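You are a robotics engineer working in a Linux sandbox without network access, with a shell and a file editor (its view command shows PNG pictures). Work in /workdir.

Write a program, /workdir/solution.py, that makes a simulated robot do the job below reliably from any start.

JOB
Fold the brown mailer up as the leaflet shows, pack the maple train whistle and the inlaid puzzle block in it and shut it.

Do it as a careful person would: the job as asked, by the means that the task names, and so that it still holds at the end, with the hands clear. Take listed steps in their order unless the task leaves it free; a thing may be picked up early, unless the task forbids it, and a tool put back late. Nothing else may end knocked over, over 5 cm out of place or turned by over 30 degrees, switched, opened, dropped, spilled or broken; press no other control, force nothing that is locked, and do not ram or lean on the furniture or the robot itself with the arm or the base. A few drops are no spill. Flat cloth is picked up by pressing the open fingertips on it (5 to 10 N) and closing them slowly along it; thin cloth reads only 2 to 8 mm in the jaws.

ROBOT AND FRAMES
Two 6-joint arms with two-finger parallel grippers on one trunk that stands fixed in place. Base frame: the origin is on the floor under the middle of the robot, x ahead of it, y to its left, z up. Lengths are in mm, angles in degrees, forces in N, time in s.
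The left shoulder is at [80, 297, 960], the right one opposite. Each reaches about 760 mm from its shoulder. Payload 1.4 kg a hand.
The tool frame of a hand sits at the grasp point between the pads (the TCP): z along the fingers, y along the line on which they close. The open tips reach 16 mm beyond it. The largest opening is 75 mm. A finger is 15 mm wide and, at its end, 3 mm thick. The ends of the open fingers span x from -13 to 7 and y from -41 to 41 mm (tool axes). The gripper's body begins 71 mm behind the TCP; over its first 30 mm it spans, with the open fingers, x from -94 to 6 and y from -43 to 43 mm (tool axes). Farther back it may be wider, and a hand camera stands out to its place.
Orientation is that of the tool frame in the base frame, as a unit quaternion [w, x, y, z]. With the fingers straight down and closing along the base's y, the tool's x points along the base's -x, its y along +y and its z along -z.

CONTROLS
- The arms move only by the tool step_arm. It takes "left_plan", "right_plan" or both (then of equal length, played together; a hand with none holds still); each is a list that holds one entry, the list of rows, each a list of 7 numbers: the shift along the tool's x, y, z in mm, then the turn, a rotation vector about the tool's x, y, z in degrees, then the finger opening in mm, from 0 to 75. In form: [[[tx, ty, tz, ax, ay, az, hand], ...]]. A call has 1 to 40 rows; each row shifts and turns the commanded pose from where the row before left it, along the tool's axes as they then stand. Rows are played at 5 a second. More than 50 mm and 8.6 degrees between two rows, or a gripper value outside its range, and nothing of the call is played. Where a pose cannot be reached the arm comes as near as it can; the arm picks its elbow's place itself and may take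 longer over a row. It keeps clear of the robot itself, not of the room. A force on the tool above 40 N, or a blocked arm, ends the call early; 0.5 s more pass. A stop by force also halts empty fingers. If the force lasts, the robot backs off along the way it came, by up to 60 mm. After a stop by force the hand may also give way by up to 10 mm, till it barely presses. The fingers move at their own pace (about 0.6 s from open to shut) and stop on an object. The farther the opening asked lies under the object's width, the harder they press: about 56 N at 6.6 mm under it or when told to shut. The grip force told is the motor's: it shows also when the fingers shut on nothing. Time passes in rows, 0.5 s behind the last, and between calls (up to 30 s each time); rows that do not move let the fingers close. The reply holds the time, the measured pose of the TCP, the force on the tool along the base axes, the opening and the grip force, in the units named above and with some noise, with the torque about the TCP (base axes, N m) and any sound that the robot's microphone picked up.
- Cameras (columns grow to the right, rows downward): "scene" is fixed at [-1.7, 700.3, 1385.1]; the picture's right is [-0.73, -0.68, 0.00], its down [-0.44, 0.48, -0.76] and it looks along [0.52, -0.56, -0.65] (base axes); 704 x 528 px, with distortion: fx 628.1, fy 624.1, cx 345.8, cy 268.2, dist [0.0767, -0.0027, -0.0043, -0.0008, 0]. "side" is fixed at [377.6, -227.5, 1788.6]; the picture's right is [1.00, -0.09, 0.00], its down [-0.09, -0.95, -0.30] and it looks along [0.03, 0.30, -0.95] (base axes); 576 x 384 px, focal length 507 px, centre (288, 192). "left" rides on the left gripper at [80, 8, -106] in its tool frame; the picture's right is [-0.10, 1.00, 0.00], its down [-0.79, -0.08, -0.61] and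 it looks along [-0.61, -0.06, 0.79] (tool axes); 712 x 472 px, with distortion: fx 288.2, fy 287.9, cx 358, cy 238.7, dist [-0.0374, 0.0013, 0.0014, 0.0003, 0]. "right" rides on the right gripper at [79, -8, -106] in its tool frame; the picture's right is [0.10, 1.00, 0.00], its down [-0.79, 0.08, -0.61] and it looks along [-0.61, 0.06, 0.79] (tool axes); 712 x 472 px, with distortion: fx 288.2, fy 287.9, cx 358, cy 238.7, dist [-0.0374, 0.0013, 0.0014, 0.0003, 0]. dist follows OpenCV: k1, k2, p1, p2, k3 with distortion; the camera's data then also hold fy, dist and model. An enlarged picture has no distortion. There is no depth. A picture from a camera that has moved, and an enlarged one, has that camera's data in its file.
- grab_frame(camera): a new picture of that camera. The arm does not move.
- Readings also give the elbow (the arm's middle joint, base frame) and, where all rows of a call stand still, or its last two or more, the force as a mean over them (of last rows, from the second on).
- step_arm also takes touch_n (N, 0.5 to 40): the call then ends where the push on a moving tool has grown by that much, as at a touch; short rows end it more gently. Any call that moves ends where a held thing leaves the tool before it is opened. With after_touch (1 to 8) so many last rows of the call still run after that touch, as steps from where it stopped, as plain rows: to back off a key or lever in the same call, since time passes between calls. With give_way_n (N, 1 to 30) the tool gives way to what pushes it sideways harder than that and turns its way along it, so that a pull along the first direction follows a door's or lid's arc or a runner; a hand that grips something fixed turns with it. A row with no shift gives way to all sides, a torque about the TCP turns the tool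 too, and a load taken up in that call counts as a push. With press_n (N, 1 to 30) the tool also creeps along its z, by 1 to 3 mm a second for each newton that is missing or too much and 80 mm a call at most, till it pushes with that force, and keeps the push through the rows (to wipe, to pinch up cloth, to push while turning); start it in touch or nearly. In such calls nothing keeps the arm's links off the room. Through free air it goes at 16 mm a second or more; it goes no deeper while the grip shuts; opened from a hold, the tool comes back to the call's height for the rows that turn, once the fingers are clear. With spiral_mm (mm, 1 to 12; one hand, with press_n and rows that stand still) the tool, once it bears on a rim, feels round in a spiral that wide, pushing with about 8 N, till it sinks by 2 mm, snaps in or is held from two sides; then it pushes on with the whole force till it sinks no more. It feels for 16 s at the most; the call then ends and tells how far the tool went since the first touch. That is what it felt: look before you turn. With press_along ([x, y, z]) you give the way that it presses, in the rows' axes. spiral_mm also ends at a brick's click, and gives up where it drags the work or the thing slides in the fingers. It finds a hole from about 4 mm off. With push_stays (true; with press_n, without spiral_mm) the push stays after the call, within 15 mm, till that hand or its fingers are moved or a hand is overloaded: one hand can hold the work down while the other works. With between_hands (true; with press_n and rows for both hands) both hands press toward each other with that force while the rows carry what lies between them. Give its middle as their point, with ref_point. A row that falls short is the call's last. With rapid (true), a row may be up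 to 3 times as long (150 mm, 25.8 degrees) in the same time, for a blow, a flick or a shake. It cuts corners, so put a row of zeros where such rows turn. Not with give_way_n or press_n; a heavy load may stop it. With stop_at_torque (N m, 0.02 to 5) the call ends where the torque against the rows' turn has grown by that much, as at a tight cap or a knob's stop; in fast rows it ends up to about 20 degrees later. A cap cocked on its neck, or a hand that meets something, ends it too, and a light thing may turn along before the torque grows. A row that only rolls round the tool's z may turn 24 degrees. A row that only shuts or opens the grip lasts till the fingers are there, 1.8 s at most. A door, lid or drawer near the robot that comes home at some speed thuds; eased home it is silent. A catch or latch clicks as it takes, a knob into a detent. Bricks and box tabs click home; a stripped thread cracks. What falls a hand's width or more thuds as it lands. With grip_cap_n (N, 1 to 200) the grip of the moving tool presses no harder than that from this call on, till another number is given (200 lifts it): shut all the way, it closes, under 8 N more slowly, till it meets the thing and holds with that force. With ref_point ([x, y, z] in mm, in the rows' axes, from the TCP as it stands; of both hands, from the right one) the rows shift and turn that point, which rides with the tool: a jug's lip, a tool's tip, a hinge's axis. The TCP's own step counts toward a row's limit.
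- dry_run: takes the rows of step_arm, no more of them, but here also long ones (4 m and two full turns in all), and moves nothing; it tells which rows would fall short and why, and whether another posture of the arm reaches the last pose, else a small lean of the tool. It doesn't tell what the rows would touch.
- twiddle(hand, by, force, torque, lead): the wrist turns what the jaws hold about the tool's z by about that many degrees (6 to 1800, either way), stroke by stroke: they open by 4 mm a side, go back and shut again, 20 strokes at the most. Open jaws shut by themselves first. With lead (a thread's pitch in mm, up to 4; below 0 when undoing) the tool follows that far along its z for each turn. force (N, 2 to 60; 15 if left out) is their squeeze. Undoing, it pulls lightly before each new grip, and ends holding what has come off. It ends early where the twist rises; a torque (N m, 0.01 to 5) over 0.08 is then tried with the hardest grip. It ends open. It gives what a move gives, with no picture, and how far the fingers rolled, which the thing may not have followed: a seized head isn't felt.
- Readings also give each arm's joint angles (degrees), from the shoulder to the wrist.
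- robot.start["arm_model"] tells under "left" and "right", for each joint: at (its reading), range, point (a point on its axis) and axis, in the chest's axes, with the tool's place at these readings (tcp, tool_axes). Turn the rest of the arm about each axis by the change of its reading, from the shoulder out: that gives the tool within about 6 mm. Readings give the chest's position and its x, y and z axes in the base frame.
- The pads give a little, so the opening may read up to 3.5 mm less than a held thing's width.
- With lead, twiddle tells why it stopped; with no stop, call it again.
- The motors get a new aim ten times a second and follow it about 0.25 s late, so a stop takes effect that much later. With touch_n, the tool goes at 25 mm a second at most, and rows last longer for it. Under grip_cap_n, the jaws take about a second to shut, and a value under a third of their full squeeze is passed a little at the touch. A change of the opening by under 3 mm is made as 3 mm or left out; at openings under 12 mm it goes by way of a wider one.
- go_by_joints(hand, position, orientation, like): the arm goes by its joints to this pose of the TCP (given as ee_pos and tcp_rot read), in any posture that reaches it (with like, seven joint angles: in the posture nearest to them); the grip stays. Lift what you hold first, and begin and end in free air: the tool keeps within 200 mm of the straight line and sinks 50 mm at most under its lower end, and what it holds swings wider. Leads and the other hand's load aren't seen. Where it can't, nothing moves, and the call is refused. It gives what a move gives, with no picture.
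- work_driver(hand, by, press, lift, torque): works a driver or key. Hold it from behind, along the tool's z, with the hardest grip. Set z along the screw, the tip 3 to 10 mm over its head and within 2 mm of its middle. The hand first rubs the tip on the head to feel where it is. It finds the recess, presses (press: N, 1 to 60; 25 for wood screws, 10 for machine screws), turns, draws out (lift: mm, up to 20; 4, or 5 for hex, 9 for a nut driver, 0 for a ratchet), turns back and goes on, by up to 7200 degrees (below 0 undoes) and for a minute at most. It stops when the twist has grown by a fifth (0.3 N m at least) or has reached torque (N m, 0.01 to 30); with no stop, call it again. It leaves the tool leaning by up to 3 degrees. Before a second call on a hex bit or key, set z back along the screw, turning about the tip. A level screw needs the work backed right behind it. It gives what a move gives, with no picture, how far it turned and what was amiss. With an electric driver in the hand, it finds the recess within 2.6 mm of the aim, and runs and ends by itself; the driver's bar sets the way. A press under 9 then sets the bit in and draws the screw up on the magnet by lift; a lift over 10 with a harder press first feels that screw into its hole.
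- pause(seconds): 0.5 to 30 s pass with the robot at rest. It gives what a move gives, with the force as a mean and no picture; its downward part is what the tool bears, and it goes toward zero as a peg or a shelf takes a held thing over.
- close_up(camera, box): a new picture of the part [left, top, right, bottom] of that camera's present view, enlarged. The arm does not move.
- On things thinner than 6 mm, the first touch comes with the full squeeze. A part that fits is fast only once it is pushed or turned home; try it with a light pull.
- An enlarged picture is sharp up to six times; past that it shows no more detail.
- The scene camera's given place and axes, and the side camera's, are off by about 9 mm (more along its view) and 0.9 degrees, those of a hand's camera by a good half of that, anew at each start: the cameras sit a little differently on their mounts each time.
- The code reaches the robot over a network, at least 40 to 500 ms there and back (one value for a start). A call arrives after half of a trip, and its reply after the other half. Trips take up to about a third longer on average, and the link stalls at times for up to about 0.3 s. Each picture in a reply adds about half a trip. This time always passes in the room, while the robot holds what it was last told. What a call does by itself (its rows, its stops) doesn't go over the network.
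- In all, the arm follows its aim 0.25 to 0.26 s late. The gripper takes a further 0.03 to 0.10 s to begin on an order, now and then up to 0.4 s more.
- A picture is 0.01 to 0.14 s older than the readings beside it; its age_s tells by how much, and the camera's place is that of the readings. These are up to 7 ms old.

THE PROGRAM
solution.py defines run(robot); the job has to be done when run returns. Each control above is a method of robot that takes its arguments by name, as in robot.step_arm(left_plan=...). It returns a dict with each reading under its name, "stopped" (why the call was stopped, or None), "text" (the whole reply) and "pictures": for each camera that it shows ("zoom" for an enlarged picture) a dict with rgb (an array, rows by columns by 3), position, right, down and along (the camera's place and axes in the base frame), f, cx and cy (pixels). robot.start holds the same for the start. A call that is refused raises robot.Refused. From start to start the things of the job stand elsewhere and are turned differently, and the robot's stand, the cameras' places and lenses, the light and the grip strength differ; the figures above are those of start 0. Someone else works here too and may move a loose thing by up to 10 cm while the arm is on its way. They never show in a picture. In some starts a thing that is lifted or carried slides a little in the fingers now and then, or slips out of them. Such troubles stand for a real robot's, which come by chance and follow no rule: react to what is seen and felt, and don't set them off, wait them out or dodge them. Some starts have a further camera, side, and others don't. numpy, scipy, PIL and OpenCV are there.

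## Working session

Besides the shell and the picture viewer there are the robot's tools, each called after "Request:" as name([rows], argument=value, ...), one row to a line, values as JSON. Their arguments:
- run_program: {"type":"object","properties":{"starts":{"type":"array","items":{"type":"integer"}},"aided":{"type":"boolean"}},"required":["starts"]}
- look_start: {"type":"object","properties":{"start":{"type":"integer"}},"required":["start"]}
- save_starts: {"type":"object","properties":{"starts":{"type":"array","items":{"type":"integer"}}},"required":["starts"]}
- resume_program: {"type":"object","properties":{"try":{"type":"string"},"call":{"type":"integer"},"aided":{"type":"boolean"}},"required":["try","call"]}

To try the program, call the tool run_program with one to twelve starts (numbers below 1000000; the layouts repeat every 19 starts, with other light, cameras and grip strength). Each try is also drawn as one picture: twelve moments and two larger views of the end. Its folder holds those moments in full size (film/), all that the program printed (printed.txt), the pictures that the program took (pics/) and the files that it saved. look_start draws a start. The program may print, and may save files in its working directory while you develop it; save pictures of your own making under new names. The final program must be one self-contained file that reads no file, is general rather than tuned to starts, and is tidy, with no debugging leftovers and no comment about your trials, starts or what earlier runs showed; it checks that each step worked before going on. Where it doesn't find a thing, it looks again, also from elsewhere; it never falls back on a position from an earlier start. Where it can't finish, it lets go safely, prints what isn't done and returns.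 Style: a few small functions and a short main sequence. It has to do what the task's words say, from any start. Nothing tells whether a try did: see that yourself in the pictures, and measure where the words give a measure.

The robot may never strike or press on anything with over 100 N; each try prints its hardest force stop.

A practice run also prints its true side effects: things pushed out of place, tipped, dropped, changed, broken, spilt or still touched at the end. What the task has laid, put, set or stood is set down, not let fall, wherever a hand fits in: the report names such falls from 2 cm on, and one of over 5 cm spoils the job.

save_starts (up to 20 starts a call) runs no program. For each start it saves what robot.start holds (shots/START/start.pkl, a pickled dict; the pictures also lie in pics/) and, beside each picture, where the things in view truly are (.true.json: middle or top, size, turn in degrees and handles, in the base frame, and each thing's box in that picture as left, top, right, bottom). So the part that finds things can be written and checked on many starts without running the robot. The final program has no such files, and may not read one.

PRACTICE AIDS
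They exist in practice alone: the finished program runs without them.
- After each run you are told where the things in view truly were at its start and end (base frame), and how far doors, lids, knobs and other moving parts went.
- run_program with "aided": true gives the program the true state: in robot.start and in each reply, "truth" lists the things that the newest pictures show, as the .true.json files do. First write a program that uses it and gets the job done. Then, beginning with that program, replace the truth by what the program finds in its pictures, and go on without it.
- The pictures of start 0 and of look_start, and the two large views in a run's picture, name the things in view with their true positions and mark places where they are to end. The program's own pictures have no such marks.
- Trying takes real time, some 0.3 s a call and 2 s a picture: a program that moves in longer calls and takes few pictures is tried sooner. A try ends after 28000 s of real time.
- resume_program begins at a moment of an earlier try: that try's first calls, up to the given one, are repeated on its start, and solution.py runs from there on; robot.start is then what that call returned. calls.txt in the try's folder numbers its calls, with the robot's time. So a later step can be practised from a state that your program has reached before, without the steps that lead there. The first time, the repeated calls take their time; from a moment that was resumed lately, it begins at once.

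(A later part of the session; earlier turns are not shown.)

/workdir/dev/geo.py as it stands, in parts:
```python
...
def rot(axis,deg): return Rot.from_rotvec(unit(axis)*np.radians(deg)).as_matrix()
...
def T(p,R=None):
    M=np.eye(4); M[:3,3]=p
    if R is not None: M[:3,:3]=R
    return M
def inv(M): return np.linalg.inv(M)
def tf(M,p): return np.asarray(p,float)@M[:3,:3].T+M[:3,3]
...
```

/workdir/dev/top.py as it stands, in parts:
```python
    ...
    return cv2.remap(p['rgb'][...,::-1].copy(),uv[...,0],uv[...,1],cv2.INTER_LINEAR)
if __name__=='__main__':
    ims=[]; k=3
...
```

View /workdir/my/m.png

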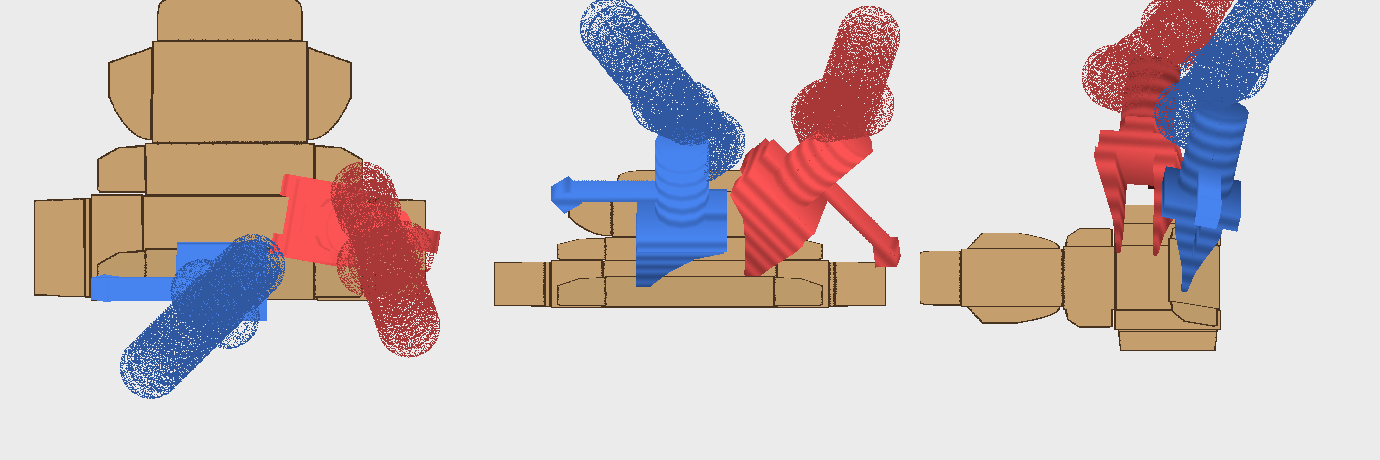

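```bash
cd /workdir; ls; ls dev tries 2>/dev/null; cat solution.py
```

```text
dev
my
pics
runs
shots
solution.py
start0
dev:
__pycache__
geo.py
grid.py
last.sh
lib.py
model.py
mont.py
top.py
import sys; sys.path.insert(0,'/workdir/dev')
from lib import *
def run(robot):
    b=Bot(robot); init_cams(b); B=boxframe(b)
    b.move(left=T([300,500,1000],ori(30,90)),right=T([250,-450,1000],ori(-30,90)))
    ps=[]
    for x,y,r in ((80,0,260),(-60,130,85),(60,130,85),(200,80,100),(0,190,75),(-60,0,85),(200,-80,100),(0,-150,100)):
        ps.append(zoom(b,'side',tf(B,[x,y,3]),r))
    pickle.dump((ps,B),open('ps.pkl','wb'))
    # probe the body
    for h,y in (('left',300),('left',100),('right',-100)):
      for pitch,az,roll in ((90,0,0),(90,0,90*SIDE[h]),(90,0,-90*SIDE[h]),(60,0,0),(75,0,-90*SIDE[h]),(60,0,-90*SIDE[h])):
        M0=T([360,y,760],ori(az,pitch,roll)); D=inv(b.cmd[h])@M0
        rows=[[*D[:3,3],*Rot.from_matrix(D[:3,:3]).as_rotvec(degrees=True),0]]+[[*(M0[:3,:3].T@[-10,0,0]),0,0,0,0]]*26
        r=robot.dry_run(**{h+'_plan':[[[float(x) for x in row] for row in rows]]})
        m=re.search(r'\(row (\d+): ([^;]*)',r['text'])
        print(h,y,pitch,roll,(360-10*(int(m[1])-1),m[2]) if m else r['text'])
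```

```bash
cd /workdir/dev; cat geo.py; echo ------; cat model.py; echo ------; cat lib.py
```

```text
import numpy as np
from scipy.spatial.transform import Rotation as Rot, Slerp
A=np.array
def unit(v):
    v=np.asarray(v,float); return v/np.linalg.norm(v)
def rot(axis,deg): return Rot.from_rotvec(unit(axis)*np.radians(deg)).as_matrix()
def quatR(q): return Rot.from_quat([q[1],q[2],q[3],q[0]]).as_matrix()
def Rquat(R):
    q=Rot.from_matrix(R).as_quat(); return [q[3],q[0],q[1],q[2]]
def T(p,R=None):
    M=np.eye(4); M[:3,3]=p
    if R is not None: M[:3,:3]=R
    return M
def inv(M): return np.linalg.inv(M)
def tf(M,p): return np.asarray(p,float)@M[:3,:3].T+M[:3,3]
def frame(z,x=None,y=None):
    z=unit(z)
    if x is not None:
        y=unit(np.cross(z,x)); x=np.cross(y,z)
    else:
        x=unit(np.cross(y,z)); y=np.cross(z,x)
    return np.column_stack([x,y,z])
def fk(model,q,chest=(0,0,960)):
    M=np.eye(4)
    for i in range(7):
        if i==2: continue
        R=rot(model['axis'][i],q[i]-model['at'][i]); p=A(model['point'][i])
        M=M@T(p-R@p,R)
    return T(chest)@M@T(model['tcp'],A(model['tool_axes']).T)
SIDE={'left':1,'right':-1}
LO=A([-148,-88,2,-88,2,-118.]); HI=A([173,118,175,88,178,118.])
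def ik(hand,M):
    """joint angles (6) and margin; None if out of reach"""
    s=SIDE[hand]; R=M[:3,:3]; W=tf(M,[-44,0,-166.3])-[60,300*s,960]
    az=np.arctan2(W[1],W[0]); f=A([np.cos(az),np.sin(az),0]); n=A([-f[1],f[0],0]); z=R[:,2]
    yaw=np.degrees(np.arcsin(np.clip(z@n,-1,1))); a3=np.arctan2(z@f,z[2])%(2*np.pi)
    if a3>1.75*np.pi: a3-=2*np.pi
    r=W@f-20-74*np.sin(a3); h=W[2]-74*np.cos(a3); d=np.hypot(r,h)
    c=(d*d-264**2-252.2**2)/(2*264*252.2)
    if c>1: return None
    e=np.arccos(max(c,-1)); a1=np.arctan2(r,h)-np.arctan2(252.2*np.sin(e),264+252.2*np.cos(e))
    q2=np.degrees(a1); q4=np.degrees(e)+13.77; q5=np.degrees(a3)-q2-q4
    x0=f*np.cos(a3)-A([0,0,1])*np.sin(a3)
    roll=np.degrees(np.arctan2(np.cross(x0,R[:,0])@z,x0@R[:,0]))
    return A([-s*np.degrees(az),q2,q4,q5,90+s*yaw,-s*roll])
def margin(hand,M):
    q=ik(hand,M)
    if q is None: return -99
    return min((q-LO).min(),(HI-q).min(),q[2]-13.77-10)
UP=A([0,0,1.])
def links(hand,q):
    """points and axes of the six joints, and the tool's pose"""
    s=SIDE[hand]; az=np.radians(-s*q[0]); f=A([np.cos(az),np.sin(az),0]); n=np.cross(UP,f)
    d=lambda a: f*np.sin(np.radians(a))+UP*np.cos(np.radians(a))
    O=A([60,300*s,960.]); S=O+20*f; E=S+264*d(q[1]); a2=q[1]+q[2]; P=E+60*d(a2-90)+245*d(a2); a3=a2+q[3]; W=P+74*d(a3)
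    yaw=np.radians(s*(q[4]-90)); z=d(a3)*np.cos(yaw)+n*np.sin(yaw)
    R=frame(z,x=d(a3+90))@rot(UP,-s*q[5])
    return A([O,S,E,P,W,W]),A([-s*UP,n,n,n,s*d(a3-90),-s*z]),T(W-R@[-44,0,-166.3],R)
KP=A([80,80,80,12,12,12.])
def pushing(hand,M,F,at):
    """command under which the tool rests at M and exerts force F at the point `at`"""
    q=ik(hand,M)
    if q is None: return M
    P,ax,_=links(hand,q); tau=np.cross(ax,(A(at)-P)/1000)@A(F,float)
    return links(hand,q+np.degrees(tau/KP))[2]
------
from geo import *
import cv2
from scipy.spatial import ConvexHull, cKDTree
from scipy.spatial.distance import cdist
def mir(p): return [(x,-y) for x,y in p][::-1]
def sym(p): return p+mir(p)
EAR=[(62,95),(116,95),(114,125.5),(100,150.3),(66,150.3),(62,147)]
PAN={'base':(None,None,None,sym([(59,98.2),(-59,98.2)])),
 'F':('base',(-59,0),(0,1),sym([(-59,95.7),(-118.3,95.7)])),
 'B':('base',(59,0),(0,-1),sym([(118.5,95.7),(59,95.7)])),
 'lid':('B',(118.3,0),(0,-1),sym([(233.7,88),(118.5,88)])),
 'tuck':('lid',(233.7,0),(0,-1),sym([(286.5,60),(284,71),(276,80),(264,82.7),(233.7,82.7)]))}
for s,k in ((1,'L'),(-1,'R')):
    m=(lambda p:p) if s>0 else mir
    PAN[k+'O']=('base',(0,98.2*s),(s,0),m([(60.6,98.2),(60.6,157.5),(-60.6,157.5),(-60.6,98.2)]))
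    PAN[k+'T']=(k+'O',(0,157.3*s),(s,0),m([(56.6,157.3),(56.6,164),(-56.6,164),(-56.6,157.3)]))
    PAN[k+'I']=(k+'T',(0,164*s),(s,0),m([(56.3,164),(53.6,222),(-53.6,222),(-56.3,164)]))
    PAN[k+'f']=('F',(0,95*s),(s,0),m([(-x,y) for x,y in EAR][::-1]))
    PAN[k+'b']=('B',(0,95*s),(s,0),m(EAR))
    PAN[k+'W']=('lid',(0,87.7*s),(s,0),m([(121.5,88),(227,88),(209.5,137.5),(170.5,137.5),(154,129.5),(141,121),(132,113),(126,105),(122.3,96)]))
def frames(ang,B=np.eye(4)):
    out={}
    for k,(par,p,ax,_) in PAN.items():
        if par is None: out[k]=B; continue
        R=rot([*ax,0],ang.get(k,0)); c=A([*p,1.5]); out[k]=out[par]@T(c-R@c,R)
    return out
def hull_points(V,step):
    H=ConvexHull(V); pts=[]
    for t in H.simplices:
        a,b,c=V[t]; n=max(1,int(np.ceil(max(np.linalg.norm(a-b),np.linalg.norm(a-c),np.linalg.norm(b-c))/step)))
        i,j=np.meshgrid(np.arange(n+1),np.arange(n+1)); ok=i+j<=n
        pts.append(a+np.outer(i[ok]/n,b-a)+np.outer(j[ok]/n,c-a))
    pts=np.vstack(pts); _,u=np.unique(np.round(pts/(step*.7)),axis=0,return_index=True)
    return np.vstack([pts[u],V])
def boxV(x,y,z): return A([(a,b,c) for a in x for b in y for c in z],float)
SEC=[(16,-4,2.3,0),(0,-18,4.5,0),(-13,-30,7,0),(-40,-58,18,1.5),(-52,-90,23,2.5),(-60,-94,26,3),(-71,-94,26,3)]
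FINGER=[np.vstack([boxV((x,8),(yi,yo),(z,)) for z,x,yo,yi in SEC[i:i+2]]) for i in range(len(SEC)-1)]
ring=lambda r,z:A([(-44+r*np.cos(a),r*np.sin(a),z) for a in np.arange(12)*np.pi/6])
BODY={'plate':boxV((-94,6),(-43,43),(-71,-92)),'motor':np.vstack([ring(30,-92),ring(30,-195)]),'plug':boxV((-94,-72),(-16,16),(-92,-111)),
      'stalk':boxV((-15,80),(-12,12),(-118,-129)),'cam':boxV((-12,12),(-12,12),(-12,12))@rot([0,1,0],-37.5).T+[87,0,-118]}
FP=np.vstack([hull_points(V,3 if i<3 else 5) for i,V in enumerate(FINGER)]); BP={k:hull_points(V*A([1,1.6 if k=='cam' else 1,1]),8) for k,V in BODY.items()}
def gripper_parts(g): return {'f+':FP+[0,g/2,0],'f-':(FP+[0,g/2,0])*[1,-1,1],**BP}
def spheres(hand,q):
    P,ax,M=links(hand,q); O,S,E,Pp,W,_=P; n=ax[1]; ya=ax[4]*SIDE[hand]
    fo=unit(Pp-E); a=rot(n,13.77)@fo; K=Pp-245*a
    out=[]
    for u,v,r in ((S,E,40),(E,K,42),(K,Pp,35),(Pp-20*n,Pp+20*n,36),(W+25*ya,W+50*ya,36),(Pp,W+50*ya,30)):
        for t in np.linspace(0,1,int(np.linalg.norm(u-v)/20)+2): out.append([*(u+(v-u)*t),r])
    return A(out)
def robot_cloud(hand,M,g,coarse=True):
    pts=np.vstack(list(gripper_parts(g).values()))
    if coarse: pts=pts[::5]
    q=ik(hand,M); S=spheres(hand,q) if q is not None else np.zeros((0,4))
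    return tf(M,pts),S
def arm_gap(Ml,gl,Mr,gr):
    (pl,sl),(pr,sr)=robot_cloud('left',Ml,gl),robot_cloud('right',Mr,gr)
    d=cKDTree(pl).query(pr)[0].min()
    for p,s in ((pl,sr),(pr,sl)):
        if len(s): d=min(d,(cdist(p,s[:,:3])-s[:,3]).min())
    if len(sl) and len(sr): d=min(d,(cdist(sl[:,:3],sr[:,:3])-sl[:,3:]-sr[:,3]).min())
    return d
def body_gap(hand,M):
    p,s=robot_cloud(hand,M,75); s=s[-14:]
    f=lambda p:np.where((p[:,0]<160)&(p[:,2]<868),np.maximum(p[:,0]-160,p[:,2]-868),np.hypot(np.maximum(p[:,0]-160,0),np.maximum(p[:,2]-868,0)))
    return min(f(p).min(),(f(s)-s[:,3]).min() if len(s) else 999)
def panel_dist(k,Fk,pts):
    """signed distance of points to panel k"""
    L=tf(inv(Fk),pts); V=A(PAN[k][3],float); E=np.roll(V,-1,0)-V; N=np.column_stack([E[:,1],-E[:,0]]); N/=np.linalg.norm(N,axis=1)[:,None]
    if ((V.mean(0)-V[0])@N[0])>0: N=-N
    d2=((L[:,None,:2]-V)*N).sum(2).max(1); dz=np.abs(L[:,2]-1.5)-1.5
    return np.where((d2<0)&(dz<0),np.maximum(d2,dz),np.hypot(np.maximum(d2,0),np.maximum(dz,0)))
def box_gaps(M,g,ang,B=np.eye(4),hand=None,lim=12):
    Fs=frames(ang,B); out={}
    for part,pts in gripper_parts(g).items():
        W=tf(M,pts)
        for k in PAN:
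            d=panel_dist(k,Fs[k],W); i=d.argmin()
            if d[i]<lim and d[i]<out.get(k,(99,))[0]: out[k]=(round(float(d[i]),1),part,pts[i].round().astype(int).tolist())
        z=tf(inv(B),W)[:,2].min()
        if z<lim and z<out.get('table',(99,))[0]: out['table']=(round(float(z),1),part)
    if hand and ik(hand,M) is not None:
        S=spheres(hand,ik(hand,M))
        for k in PAN:
            d=(panel_dist(k,Fs[k],S[:,:3])-S[:,3]).min()
            if d<lim: out[k+'/arm']=round(float(d))
    return out
def draw(ang,B,hands,eye,size=460,span=520,centre=(20,0,60)):
    """orthographic z-buffer-free sketch; hands: {hand:(M,g)}"""
    v=-unit(eye); r=unit(np.cross(v,[0,0,1.] if abs(v[2])<.99 else [1,0,0])); d=np.cross(v,r); Rb=B[:3,:3]; v,r,d=Rb@v,Rb@r,Rb@d; c=tf(B,centre)
    P=[];C=[]
    for k,Fk in frames(ang,B).items():
        V=A(PAN[k][3],float); lo,hi=V.min(0),V.max(0); G=np.stack(np.meshgrid(np.arange(lo[0],hi[0],.7),np.arange(lo[1],hi[1],.7)),-1).reshape(-1,2); G=np.column_stack([G,np.full(len(G),1.5)])
        E=np.roll(V,-1,0)-V; N=np.column_stack([E[:,1],-E[:,0]]); N/=np.linalg.norm(N,axis=1)[:,None]
        if ((V.mean(0)-V[0])@N[0])>0: N=-N
        e=((G[:,None,:2]-V)*N).sum(2).max(1); G=G[e<0]; e=e[e<0]
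        sh=.55+.45*abs(Fk[:3,2]@unit([.3,.5,.8])); P.append(tf(Fk,G)); C.append(np.where(e[:,None]>-1.5,A([30,50,70]),A([120,175,215])*sh))
    for h,(M,g) in hands.items():
        col=A([200,110,60] if h=='left' else [70,70,210]); global DENSE
        if 'DENSE' not in globals(): DENSE=(np.vstack([hull_points(V,.9) for V in FINGER]),np.vstack([hull_points(V,1) for V in BODY.values()]))
        pts=np.vstack([DENSE[0]+[0,g/2,0],(DENSE[0]+[0,g/2,0])*[1,-1,1],DENSE[1]]); W=tf(M,pts); P.append(W); C.append(col*np.clip(.75-((W-M[:3,3])@v)[:,None]/250+.12*np.sin(pts[:,2:]/3),.25,1.2))
        q=ik(h,M)
        if q is not None:
            u=np.random.default_rng(0).normal(size=(1500,3)); u/=np.linalg.norm(u,axis=1)[:,None]
            for s in spheres(h,q)[-22:]: P.append(s[:3]+u*s[3]); C.append(np.tile(col*.8,(len(u),1)))
    P=np.vstack(P)-c; C=np.vstack(C); o=np.argsort(-(P@v)); P=P[o]; C=C[o]
    x=(P@r*size/span+size/2).astype(int); y=(P@d*size/span+size/2).astype(int); ok=(x>=0)&(y>=0)&(x<size)&(y<size)
    im=np.full((size,size,3),235,np.uint8); im[y[ok],x[ok]]=np.clip(C[ok],0,255); return im
------
import numpy as np, cv2, os, pickle, json, re
from geo import *
from model import *
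np.set_printoptions(precision=1,suppress=True,linewidth=170)
HANDS=('left','right')
class Bot:
    def __init__(s,robot,state=None):
        s.robot=robot; s.r=robot.start; s.n=0
        s.cmd={h:s.meas(h) for h in HANDS}; s.grip={h:75. for h in HANDS}
        s.truth={}; s.note(s.r); s.mem={}
        if state:
            tr,n=state
            st=pickle.load(open(f'/workdir/runs/{tr}/state.pkl','rb'))[n]
            s.cmd,s.grip,s.mem,s.n=st['cmd'],st['grip'],st['mem'],n
            s.truth={**st['truth'],**s.truth}; s.r=st['r']
        s.hist={}
    def note(s,r):
        for t in r.get('truth',[]) or []: s.truth[t['name'].replace('brown mailer ','')]=t
    def save(s):
        import copy
        s.hist[s.n]=copy.deepcopy(dict(cmd=s.cmd,grip=s.grip,mem=s.mem,truth=s.truth,r={k:v for k,v in s.r.items() if k not in('pictures','truth')}))
        pickle.dump(s.hist,open('state.pkl','wb'))
    def call(s,name,**k):
        s.n+=1
        r=getattr(s.robot,name)(**k); s.note(r)
        if 'left_ee_pos' in r: s.r=r
        if name not in('grab_frame','close_up'):
            for l in r['text'].split('\n'):
                if not re.match(r'(time|left_|right_|chest|(left|right) joints allow)',l): print('   >>',s.n,l[:300])
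        return r
    def meas(s,h): return T(s.r[h+'_ee_pos'],quatR(s.r[h+'_tcp_rot']))
    def force(s,h): return A(s.r.get(h+'_mean force',s.r[h+'_contact_force']))
    def pic(s,cam,box=None):
        r=s.call('grab_frame',camera=cam) if box is None else s.call('close_up',camera=cam,box=[int(b) for b in box])
        s.save()
        return r['pictures'][cam if box is None else 'zoom']
    def move(s,left=None,right=None,step=30,turn=8,hold=0,**kw):
        """each: list of (pose or None, grip or None) waypoints, equal length"""
        W={h:w for h,w in (('left',left),('right',right)) if w is not None}
        W={h:(w if isinstance(w,list) else [w]) for h,w in W.items()}
        W={h:[(x if isinstance(x,tuple) else (x,None)) for x in w] for h,w in W.items()}
        N=max(len(w) for w in W.values())
        cur={h:s.cmd[h] for h in W}; g={h:s.grip[h] for h in W}; seq={h:[] for h in W}
        for i in range(N):
            tg={}; n=1
            for h in W:
                M,gg=W[h][min(i,len(W[h])-1)]
                M=cur[h] if M is None else M; gg=g[h] if gg is None else gg
                rv=Rot.from_matrix(cur[h][:3,:3].T@M[:3,:3]).as_rotvec()
                n=max(n,int(np.ceil(np.linalg.norm(M[:3,3]-cur[h][:3,3])/step-1e-6)),int(np.ceil(np.degrees(np.linalg.norm(rv))/turn-1e-6)))
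                tg[h]=(M,gg,rv)
            for h,(M,gg,rv) in tg.items():
                for k in range(1,n+1):
                    a=k/n
                    seq[h].append((T(cur[h][:3,3]*(1-a)+M[:3,3]*a,cur[h][:3,:3]@Rot.from_rotvec(rv*a).as_matrix()),g[h]*(1-a)+gg*a))
                cur[h]=M; g[h]=gg
        for h in W: seq[h]+= [seq[h][-1]]*hold
        for h in W:
            ms=[margin(h,M) for M,_ in seq[h]]
            if min(ms)<0: print('!! reach',h,round(min(ms)),int(np.argmin(ms)),len(ms),ik(h,seq[h][int(np.argmin(ms))][0]))
        L=len(seq[list(W)[0]])
        gs=[]
        for i in list(range(0,L,3))+[L-1]:
            x={h:(seq[h][i] if h in W else (s.meas(h),s.grip[h])) for h in HANDS}
            gs.append((round(arm_gap(*x['left'],*x['right'])),round(min(body_gap(h,x[h][0]) for h in W))))
        gs=A(gs).min(0)
        if gs[0]<10 or gs[1]<3: print('!! gap arms/body',s.n+1,gs)
        for i in range(0,L,40):
            plans={}
            for h in W:
                rows=[]; c=s.cmd[h]
                for M,gg in seq[h][i:i+40]:
                    D=inv(c)@M
                    rows.append([float(x) for x in (*D[:3,3],*Rot.from_matrix(D[:3,:3]).as_rotvec(degrees=True),gg)]); c=M
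                plans[h+'_plan']=[rows]; s.cmd[h]=c; s.grip[h]=gg
            r=s.call('step_arm',**plans,**kw)
            if r['stopped']:
                print('STOPPED',s.n,r['stopped'])
                for h in W: s.cmd[h]=s.meas(h)
                break
        s.save()
        return r
    def err(s,h):
        m=s.meas(h); return m[:3,3]-s.cmd[h][:3,3], Rot.from_matrix(m[:3,:3]@s.cmd[h][:3,:3].T).as_rotvec(degrees=True)
    def show(s,tag='',hands=HANDS):
        print(f'[{s.n}] {tag}',*[f"{h[0]}: p{s.meas(h)[:3,3]} e{s.err(h)[0]} r{s.err(h)[1]} F{s.force(h)} w{s.r[h+'_gripper_width']}" for h in hands])
    def angles(s):
        ab={'front wall':'F','back wall':'B','left outer wall':'LO','left wall top':'LT','left inner wall':'LI','right outer wall':'RO','right wall top':'RT','right inner wall':'RI','left front ear':'Lf','left back ear':'Lb','right front ear':'Rf','right back ear':'Rb','lid':'lid','tuck flap':'tuck','left lid wing':'LW','right lid wing':'RW'}
        m=s.truth.get('brown mailer',{})
        return ' '.join(f"{ab.get(k,k)}={t['now']:.0f}" for k,t in sorted(s.truth.items(),key=lambda x:list(ab).index(x[0]) if x[0] in ab else 99) if 'now' in t and abs(t['now'])>0.6)+f" | {m.get('centre')} {m.get('yaw')} t{m.get('tilt')}"
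def proj(p,P):
    P=np.atleast_2d(P)-p['position']; z=P@p['along']; x=P@p['right']/z; y=P@p['down']/z
    if 'dist' in p:
        k1,k2,p1,p2,k3=p['dist']; r2=x*x+y*y; g=1+r2*(k1+r2*(k2+r2*k3))
        x,y=x*g+2*p1*x*y+p2*(r2+2*x*x),y*g+p1*(r2+2*y*y)+2*p2*x*y
    return np.column_stack([p['cx']+p['f']*x,p['cy']+p.get('fy',p['f'])*y])
def zoom(b,cam,P,rad):
    p=b.mem['cams'][cam]; c=proj(p,P)[0]; r=rad*p['f']/((A(P)-p['position'])@p['along']); H,W=p['shape']
    box=[max(0,c[0]-r*4/3),max(0,c[1]-r),min(W,c[0]+r*4/3),min(H,c[1]+r)]
    return b.pic(cam,box)
def init_cams(b):
    b.mem['cams']={c:{**{k:v for k,v in p.items() if k!='rgb'},'shape':p['rgb'].shape[:2]} for c,p in b.robot.start['pictures'].items() if c in('scene','side')}
def boxframe(b):
    m=b.truth['brown mailer']; c=A(m['centre'],float); c[2]=740
    return T(c,rot([0,0,1],m['yaw']+90))
def tip(P,R,off=(2,0,16)):
    """TCP pose that puts the tool point `off` at P"""
    return T(A(P,float)-R@A(off,float),R)
def dirv(az,pitch): return A([np.cos(np.radians(az))*np.cos(np.radians(pitch)),np.sin(np.radians(az))*np.cos(np.radians(pitch)),-np.sin(np.radians(pitch))])
def ori(az,pitch,roll=0):
    """fingers point toward azimuth az, pitch below level; roll 0: camera below/behind"""
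    return rot([0,0,1],az)@rot([0,1,0],pitch-90)@np.diag([-1.,1,-1])@rot([0,0,1],roll)
def servo(b,n=3,tol=1.5,**tg):
    for i in range(n):
        w={}
        for h,M in tg.items():
            m=b.meas(h); e=M[:3,3]-m[:3,3]; Re=M[:3,:3]@m[:3,:3].T
            if np.linalg.norm(e)>tol or Rot.from_matrix(Re).magnitude()>0.02: w[h]=T(b.cmd[h][:3,3]+e,Re@b.cmd[h][:3,:3])
        if not w: break
        b.move(**w,hold=1)
def shifted(M,d): return T(M[:3,3]+d,M[:3,:3])
def lower(R,g):
    """tool point at the tip of the lower finger"""
    return A([2,-np.sign(R[2,1])*(g/2+1),16])
def cs(a): return A([np.cos(np.radians(a)),np.sin(np.radians(a))])

def press(h,M,F,off=(2,0,16)): return pushing(h,M,F,tf(M,off))
ABBR={'front wall':'F','back wall':'B','left outer wall':'LO','left wall top':'LT','left inner wall':'LI','right outer wall':'RO','right wall top':'RT','right inner wall':'RI','left front ear':'Lf','left back ear':'Lb','right front ear':'Rf','right back ear':'Rb','lid':'lid','tuck flap':'tuck','left lid wing':'LW','right lid wing':'RW'}
def true_angles(b): return {ABBR[k]:t['now'] for k,t in b.truth.items() if k in ABBR}
```

```bash
cd /workdir; ls runs runs/* | head -80; cat dev/mont.py; cat dev/last.sh; cat shots/15/pics/*scene.true.json | head -c 5000
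```

```text
runs:
002_start0
003_start0
004_start1
005_start0
006_start0
007_start11
008_start11
009_start11
010_start11
011_start11
012_start11
013_start16

runs/002_start0:
calls.txt
film
film.png
pics
printed.txt
solution.py

runs/003_start0:
calls.txt
film
film.png
pics
printed.txt
solution.py

runs/004_start1:
calls.txt
film
film.png
g_10.pkl
g_13.pkl
g_14.pkl
g_3.pkl
g_4.pkl
g_6.pkl
g_7.pkl
g_9.pkl
pics
printed.txt
solution.py
state.pkl

runs/005_start0:
calls.txt
film
film.png
g_10.pkl
g_11.pkl
g_14.pkl
g_15.pkl
g_4.pkl
g_5.pkl
g_7.pkl
g_8.pkl
pics
printed.txt
solution.py
state.pkl

runs/006_start0:
calls.txt
film
film.png
g_10.pkl
g_11.pkl
g_14.pkl
g_15.pkl
g_4.pkl
g_5.pkl
g_7.pkl
g_8.pkl
pics
printed.txt
solution.py
state.pkl
#!/usr/bin/env python3
"""mont.py [run] [-c cols] [-w width] [-n numbers,..] : montage of the pictures a run took"""
import sys,glob,cv2,numpy as np,argparse,os
ap=argparse.ArgumentParser(); ap.add_argument('run',nargs='?'); ap.add_argument('-c',type=int,default=3); ap.add_argument('-w',type=int,default=528); ap.add_argument('-r',default=None); ap.add_argument('-g',default='pics/*.png'); ap.add_argument('-o',default='m'); ap.add_argument('--gamma',type=float,default=1)
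a=ap.parse_args()
run=sorted(glob.glob('/workdir/runs/*'),key=os.path.getmtime)[-1] if not a.run else glob.glob(f'/workdir/runs/{a.run}*')[0]
fs=[f for f in sorted(glob.glob(run+'/'+a.g)) if not os.path.basename(f).startswith('000_')]
if a.r: fs=eval('fs['+a.r+']') if ':' in a.r else [fs[int(i)] for i in a.r.split(',')]
H=a.w*3//4; ims=[]
for f in fs:
    im=cv2.imread(f); k=min(a.w/im.shape[1],H/im.shape[0]); im=cv2.resize(im,None,fx=k,fy=k,interpolation=cv2.INTER_AREA)
    if a.gamma!=1: im=(255*(im/255.)**a.gamma).astype(np.uint8)
    c=np.zeros((H,a.w,3),np.uint8); c[:im.shape[0],:im.shape[1]]=im[:H,:a.w]; cv2.putText(c,os.path.basename(f)[:-4],(4,16),0,0.55,(0,0,255),2); ims.append(c)
while len(ims)%a.c: ims.append(np.zeros_like(ims[0]))
cv2.imwrite(f'/workdir/my/{a.o}.png',np.vstack([np.hstack(ims[i:i+a.c]) for i in range(0,len(ims),a.c)])); print(run,len(fs))
d=$(ls -dt /workdir/runs/* | head -1); echo $d; cut -c1-${1:-260} $d/printed.txt
{"time_s": 0.0, "things": [{"name": "brown mailer", "centre": [418.0, 30.0, 741.0], "size": [196.0, 118.0, 3.0], "yaw": -86.0, "tilt": 0, "foot_top_z": [740.0, 743.0], "box": [283, 223, 351, 276]}, {"name": "maple train whistle", "centre": [463.0, -294.0, 752.0], "size": [110.0, 32.0, 17.0], "yaw": 124.0, "tilt": 0, "foot_top_z": [744.0, 761.0], "box": [427, 352, 491, 388]}, {"name": "brown mailer inside", "top": [422.0, 31.0, 743.0], "size": [152.0, 91.0], "yaw": -86.0}, {"name": "inlaid puzzle block", "centre": [389.0, -339.0, 752.0], "size": [75.0, 48.0, 17.0], "yaw": 117.0, "tilt": 0, "foot_top_z": [744.0, 761.0], "box": [419, 390, 469, 433]}, {"name": "order tray", "centre": [425.0, -318.0, 746.0], "size": [160.0, 200.0, 12.0], "yaw": 121.0, "tilt": 0, "foot_top_z": [740.0, 752.0], "box": [391, 337, 508, 458]}, {"name": "brown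 mailer right inner wall", "centre": [431.0, -162.0, 741.0], "handles": [[433.0, -183.0, 741.0]], "moves": "turns", "axis": [-1.0, -0.07, 0.0], "pivot": [429.0, -133.0, 741.0], "now": 0.0, "shut_open": [90.0, 0.0], "box": [368, 320, 430, 357]}, {"name": "brown mailer right front ear", "centre": [339.0, -96.0, 741.0], "handles": [[345.0, -117.0, 741.0]], "moves": "turns", "axis": [-1.0, -0.07, 0.0], "pivot": [336.0, -70.0, 741.0], "now": -0.0, "shut_open": [90.0, 0.0], "box": [326, 316, 359, 346]}, {"name": "brown mailer right wall top", "centre": [429.0, -130.0, 741.0], "moves": "turns", "axis": [-1.0, -0.07, 0.0], "pivot": [429.0, -126.0, 741.0], "now": 0.0, "shut_open": [90.0, 0.0], "box": [366, 326, 378, 337]}, {"name": "brown mailer left inner wall", "centre": [405.0, 223.0, 741.0], "handles": [[403.0, 244.0, 741.0]], "moves": "turns", "axis": [1.0, 0.07, 0.0], "pivot": [407.0, 194.0, 741.0], "now": 0.0, "shut_open": [90.0, 0.0], "box": [250, 191, 306, 232]}, {"name": "brown mailer right outer wall", "centre": [427.0, -97.0, 741.0], "moves": "turns", "axis": [-1.0, -0.07, 0.0], "pivot": [425.0, -68.0, 741.0], "now": -0.0, "shut_open": [90.0, 0.0], "box": [344, 309, 377, 337]}, {"name": "brown mailer left wall top", "centre": [407.0, 191.0, 741.0], "moves": "turns", "axis": [1.0, 0.07, 0.0], "pivot": [407.0, 187.0, 741.0], "now": 0.0, "shut_open": [90.0, 0.0], "box": [265, 205, 309, 234]}, {"name": "brown mailer left front ear", "centre": [323.0, 145.0, 741.0], "handles": [[325.0, 166.0, 741.0]], "moves": "turns", "axis": [1.0, 0.07, 0.0], "pivot": [322.0, 119.0, 741.0], "now": -0.0, "shut_open": [90.0, 0.0], "box": [252, 239, 283, 268]}, {"name": "brown mailer left outer wall", "centre": [409.0, 158.0, 741.0], "moves": "turns", "axis": [1.0, 0.07, 0.0], "pivot": [411.0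, 128.0, 741.0], "now": -0.0, "shut_open": [90.0, 0.0], "box": [265, 206, 327, 253]}, {"name": "brown mailer right back ear", "centre": [513.0, -84.0, 741.0], "handles": [[511.0, -105.0, 741.0]], "moves": "turns", "axis": [-1.0, -0.07, 0.0], "pivot": [514.0, -58.0, 741.0], "now": 0.0, "shut_open": [90.0, 0.0]}, {"name": "brown mailer front wall", "centre": [330.0, 24.0, 741.0], "moves": "turns", "axis": [-0.07, 1.0, 0.0], "pivot": [359.0, 26.0, 741.0], "now": 0.0, "shut_open": [90.0, 0.0], "box": [261, 254, 306, 290]}, {"name": "brown mailer left back ear", "centre": [497.0, 157.0, 741.0], "handles": [[491.0, 178.0, 741.0]], "moves": "turns", "axis": [1.0, 0.07, 0.0], "pivot": [501.0, 131.0, 741.0], "now": 0.0, "shut_open": [90.0, 0.0], "box": [314, 199, 348, 223]}]}
```

Request:
look_start(start=15)

```text
time: 0.0
left_ee_pos: [296.9, 407.7, 989.7]
left_tcp_rot: [0.0, -0.003, 1.0, 0.006]
left_contact_force: [0.7, 0.0, -0.4]
left_wrist_torque: [0.0, 0.02, 0.0]
left_gripper_width: 75.0
left_finger_force: 0.0
left_joint angles: [-20.7, 6.1, 0.0, 96.0, 77.7, 90.6, -20.4]
left_elbow: [105.0, 317.1, 1223.1]
right_ee_pos: [291.4, -264.6, 1005.1]
right_tcp_rot: [0.0, 0.0, 1.0, 0.003]
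right_contact_force: [-0.2, -0.3, 0.5]
right_wrist_torque: [-0.03, 0.0, -0.01]
right_gripper_width: 75.0
right_finger_force: 0.0
right_joint angles: [7.1, 1.4, 0.0, 97.5, 81.1, 89.6, 7.1]
right_elbow: [86.1, -297.1, 1224.1]
chest position: [-0.0, 0.0, 959.9]
chest axes: [[1.0, -0.0004, 0.0], [0.0004, 1.0, 0.0], [0.0, 0.0, 1.0]]
pictures: runs/014_start15/pics/000_scene.png, runs/014_start15/pics/000_right.png, runs/014_start15/pics/000_left.png, runs/014_start15/pics/000_side.png
```

View /workdir/runs/014_start15/pics/000_scene.png

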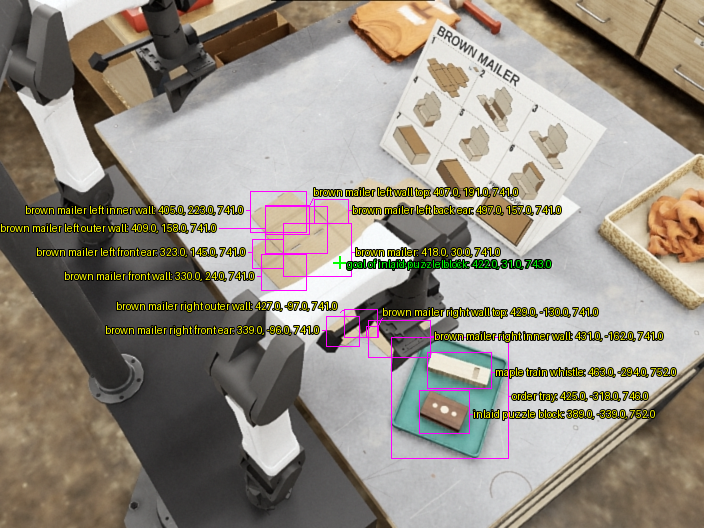

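View /workdir/runs/014_start15/pics/000_side.png

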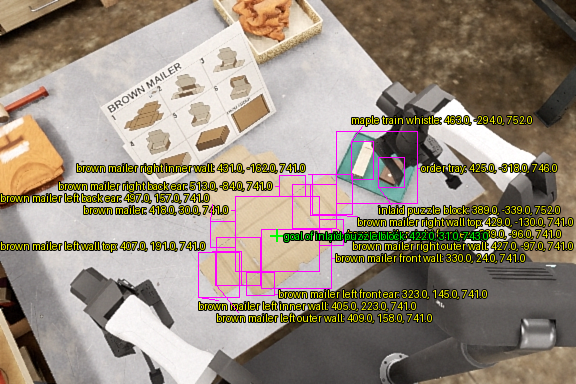

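```bash
cd /workdir; cat > dev/layouts.py <<'E'
import json,glob,numpy as np
from geo import *
def truth(s):
    d={}
    for f in glob.glob(f'/workdir/shots/{s}/pics/*.true.json'):
        for t in json.load(open(f))['things']: d[t['name'].replace('brown mailer ','')]=t
    return d
if __name__=='__main__':
  for s in range(19):
    d=truth(s); m=d.get('brown mailer'); t=d.get('order tray')
    if not m: print(s,list(d)); continue
    B=T([*m['centre'][:2],740],rot([0,0,1],m['yaw']+90))
    others=[(k,v['centre'],v.get('size')) for k,v in d.items() if 'moves' not in v and k not in('brown mailer','inside','order tray','maple train whistle','inlaid puzzle block')]
    print(s,m['centre'][:2],(m['yaw']+90+180)%360-180,'tray',t and (t['centre'][:2],t['size'][:2],t['yaw'],tf(inv(B),t['centre']).round()[:2]),[ (d[k]['centre'][:2],d[k]['yaw']) for k in('maple train whistle','inlaid puzzle block') if k in d],others)
E
cd dev; python3 layouts.py; cat top.py; ls ../my
```

```text
0 [315.0, 253.0] -24.0 tray None [([444.0, -148.0], -48.0), ([511.0, -93.0], -55.0)] []
1 [330.0, 99.0] -13.0 tray ([302.0, -305.0], [160.0, 200.0], 169.0, array([  64., -400.])) [([310.0, -261.0], 172.0), ([293.0, -346.0], 165.0)] []
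2 [371.0, 273.0] 8.0 tray None [([478.0, -200.0], -73.0), ([562.0, -179.0], -80.0)] []
3 [468.0, 237.0] 37.0 tray ([485.0, -132.0], [160.0, 200.0], -149.0, array([-208., -305.])) [([461.0, -93.0], -146.0), ([506.0, -168.0], -153.0)] []
4 [332.0, 276.0] 16.0 tray None [([468.0, -176.0], -11.0), ([490.0, -92.0], -18.0)] []
5 [389.0, 175.0] -37.0 tray None [([487.0, -255.0], -12.0), ([510.0, -171.0], -19.0)] []
6 [397.0, 57.0] -13.0 tray None [([540.0, -360.0], -71.0), ([623.0, -336.0], -78.0)] []
7 [264.0, 111.0] 3.0 tray None [([251.0, -220.0], -139.0), ([305.0, -288.0], -146.0)] []
8 [329.0, 240.0] 22.0 tray None [([450.0, -77.0], -133.0), ([511.0, -139.0], -140.0)] []
9 [409.0, 166.0] 8.0 tray None [([441.0, -247.0], -82.0), ([528.0, -239.0], -89.0)] []
10 [467.0, 205.0] 32.0 tray None [([543.0, -120.0], 130.0), ([473.0, -172.0], 123.0)] []
11 [356.0, 51.0] -6.0 tray ([407.0, -337.0], [160.0, 200.0], -165.0, array([  91., -381.])) [([396.0, -294.0], -162.0), ([418.0, -378.0], -169.0)] []
12 [367.0, 205.0] -21.0 tray None [([352.0, -146.0], -132.0), ([413.0, -207.0], -139.0)] []
13 [299.0, 222.0] -5.0 tray None [([495.0, -179.0], 46.0), ([436.0, -115.0], 39.0)] []
14 [303.0, 160.0] 7.0 tray None [([448.0, -312.0], -37.0), ([504.0, -246.0], -44.0)] []
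15 [418.0, 30.0] 4.0 tray ([425.0, -318.0], [160.0, 200.0], 121.0, array([ -17., -348.])) [([463.0, -294.0], 124.0), ([389.0, -339.0], 117.0)] []
16 [325.0, 108.0] 4.0 tray ([340.0, -276.0], [160.0, 200.0], -99.0, array([ -12., -384.])) [([295.0, -268.0], -96.0), ([381.0, -283.0], -103.0)] []
17 [472.0, 242.0] -39.0 tray None [([500.0, -187.0], -30.0), ([547.0, -113.0], -37.0)] []
18 [276.0, 164.0] 26.0 tray ([385.0, -268.0], [160.0, 200.0], -120.0, array([ -91., -436.])) [([346.0, -246.0], -117.0), ([421.0, -289.0], -124.0)] []
import sys; sys.path.insert(0,'/workdir/dev')
from lib import *
def rect(p,xs,ys,z=742):
    X,Y=np.meshgrid(xs,ys,indexing='ij'); P=np.stack([X,Y,0*X+z],-1).reshape(-1,3)
    uv=proj(p,P).reshape(*X.shape,2).astype(np.float32)
    return cv2.remap(p['rgb'][...,::-1].copy(),uv[...,0],uv[...,1],cv2.INTER_LINEAR)
if __name__=='__main__':
    ims=[]; k=3
    for s in range(19):
        d=pickle.load(open(f'/workdir/shots/{s}/start.pkl','rb'))
        xs=np.arange(950,-50,-k); ys=np.arange(650,-550,-k)
        a=rect(d['pictures']['side'],xs,ys); c=rect(d['pictures']['scene'],xs,ys)
        m=(a.max(2)<75)&(c.max(2)>a.max(2)); a[m]=c[m]
        for x,y in ((60,300),(60,-300),(400,0)): cv2.drawMarker(a,(int((650-y)/k),int((950-x)/k)),(0,0,255),0,10)
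        cv2.putText(a,str(s),(5,25),0,0.9,(0,0,255),2); ims.append(a)
    ims.append(ims[0]*0)
    cv2.imwrite('/workdir/my/m.png',np.vstack([np.hstack(ims[i:i+5]) for i in range(0,20,5)]))
blank.png
leaf.png
m.png
rect.png
scenes_0.png
scenes_12.png
scenes_18.png
scenes_6.png
```

```bash
cd /workdir/dev; python3 top.py
```

```text
(no output)
```

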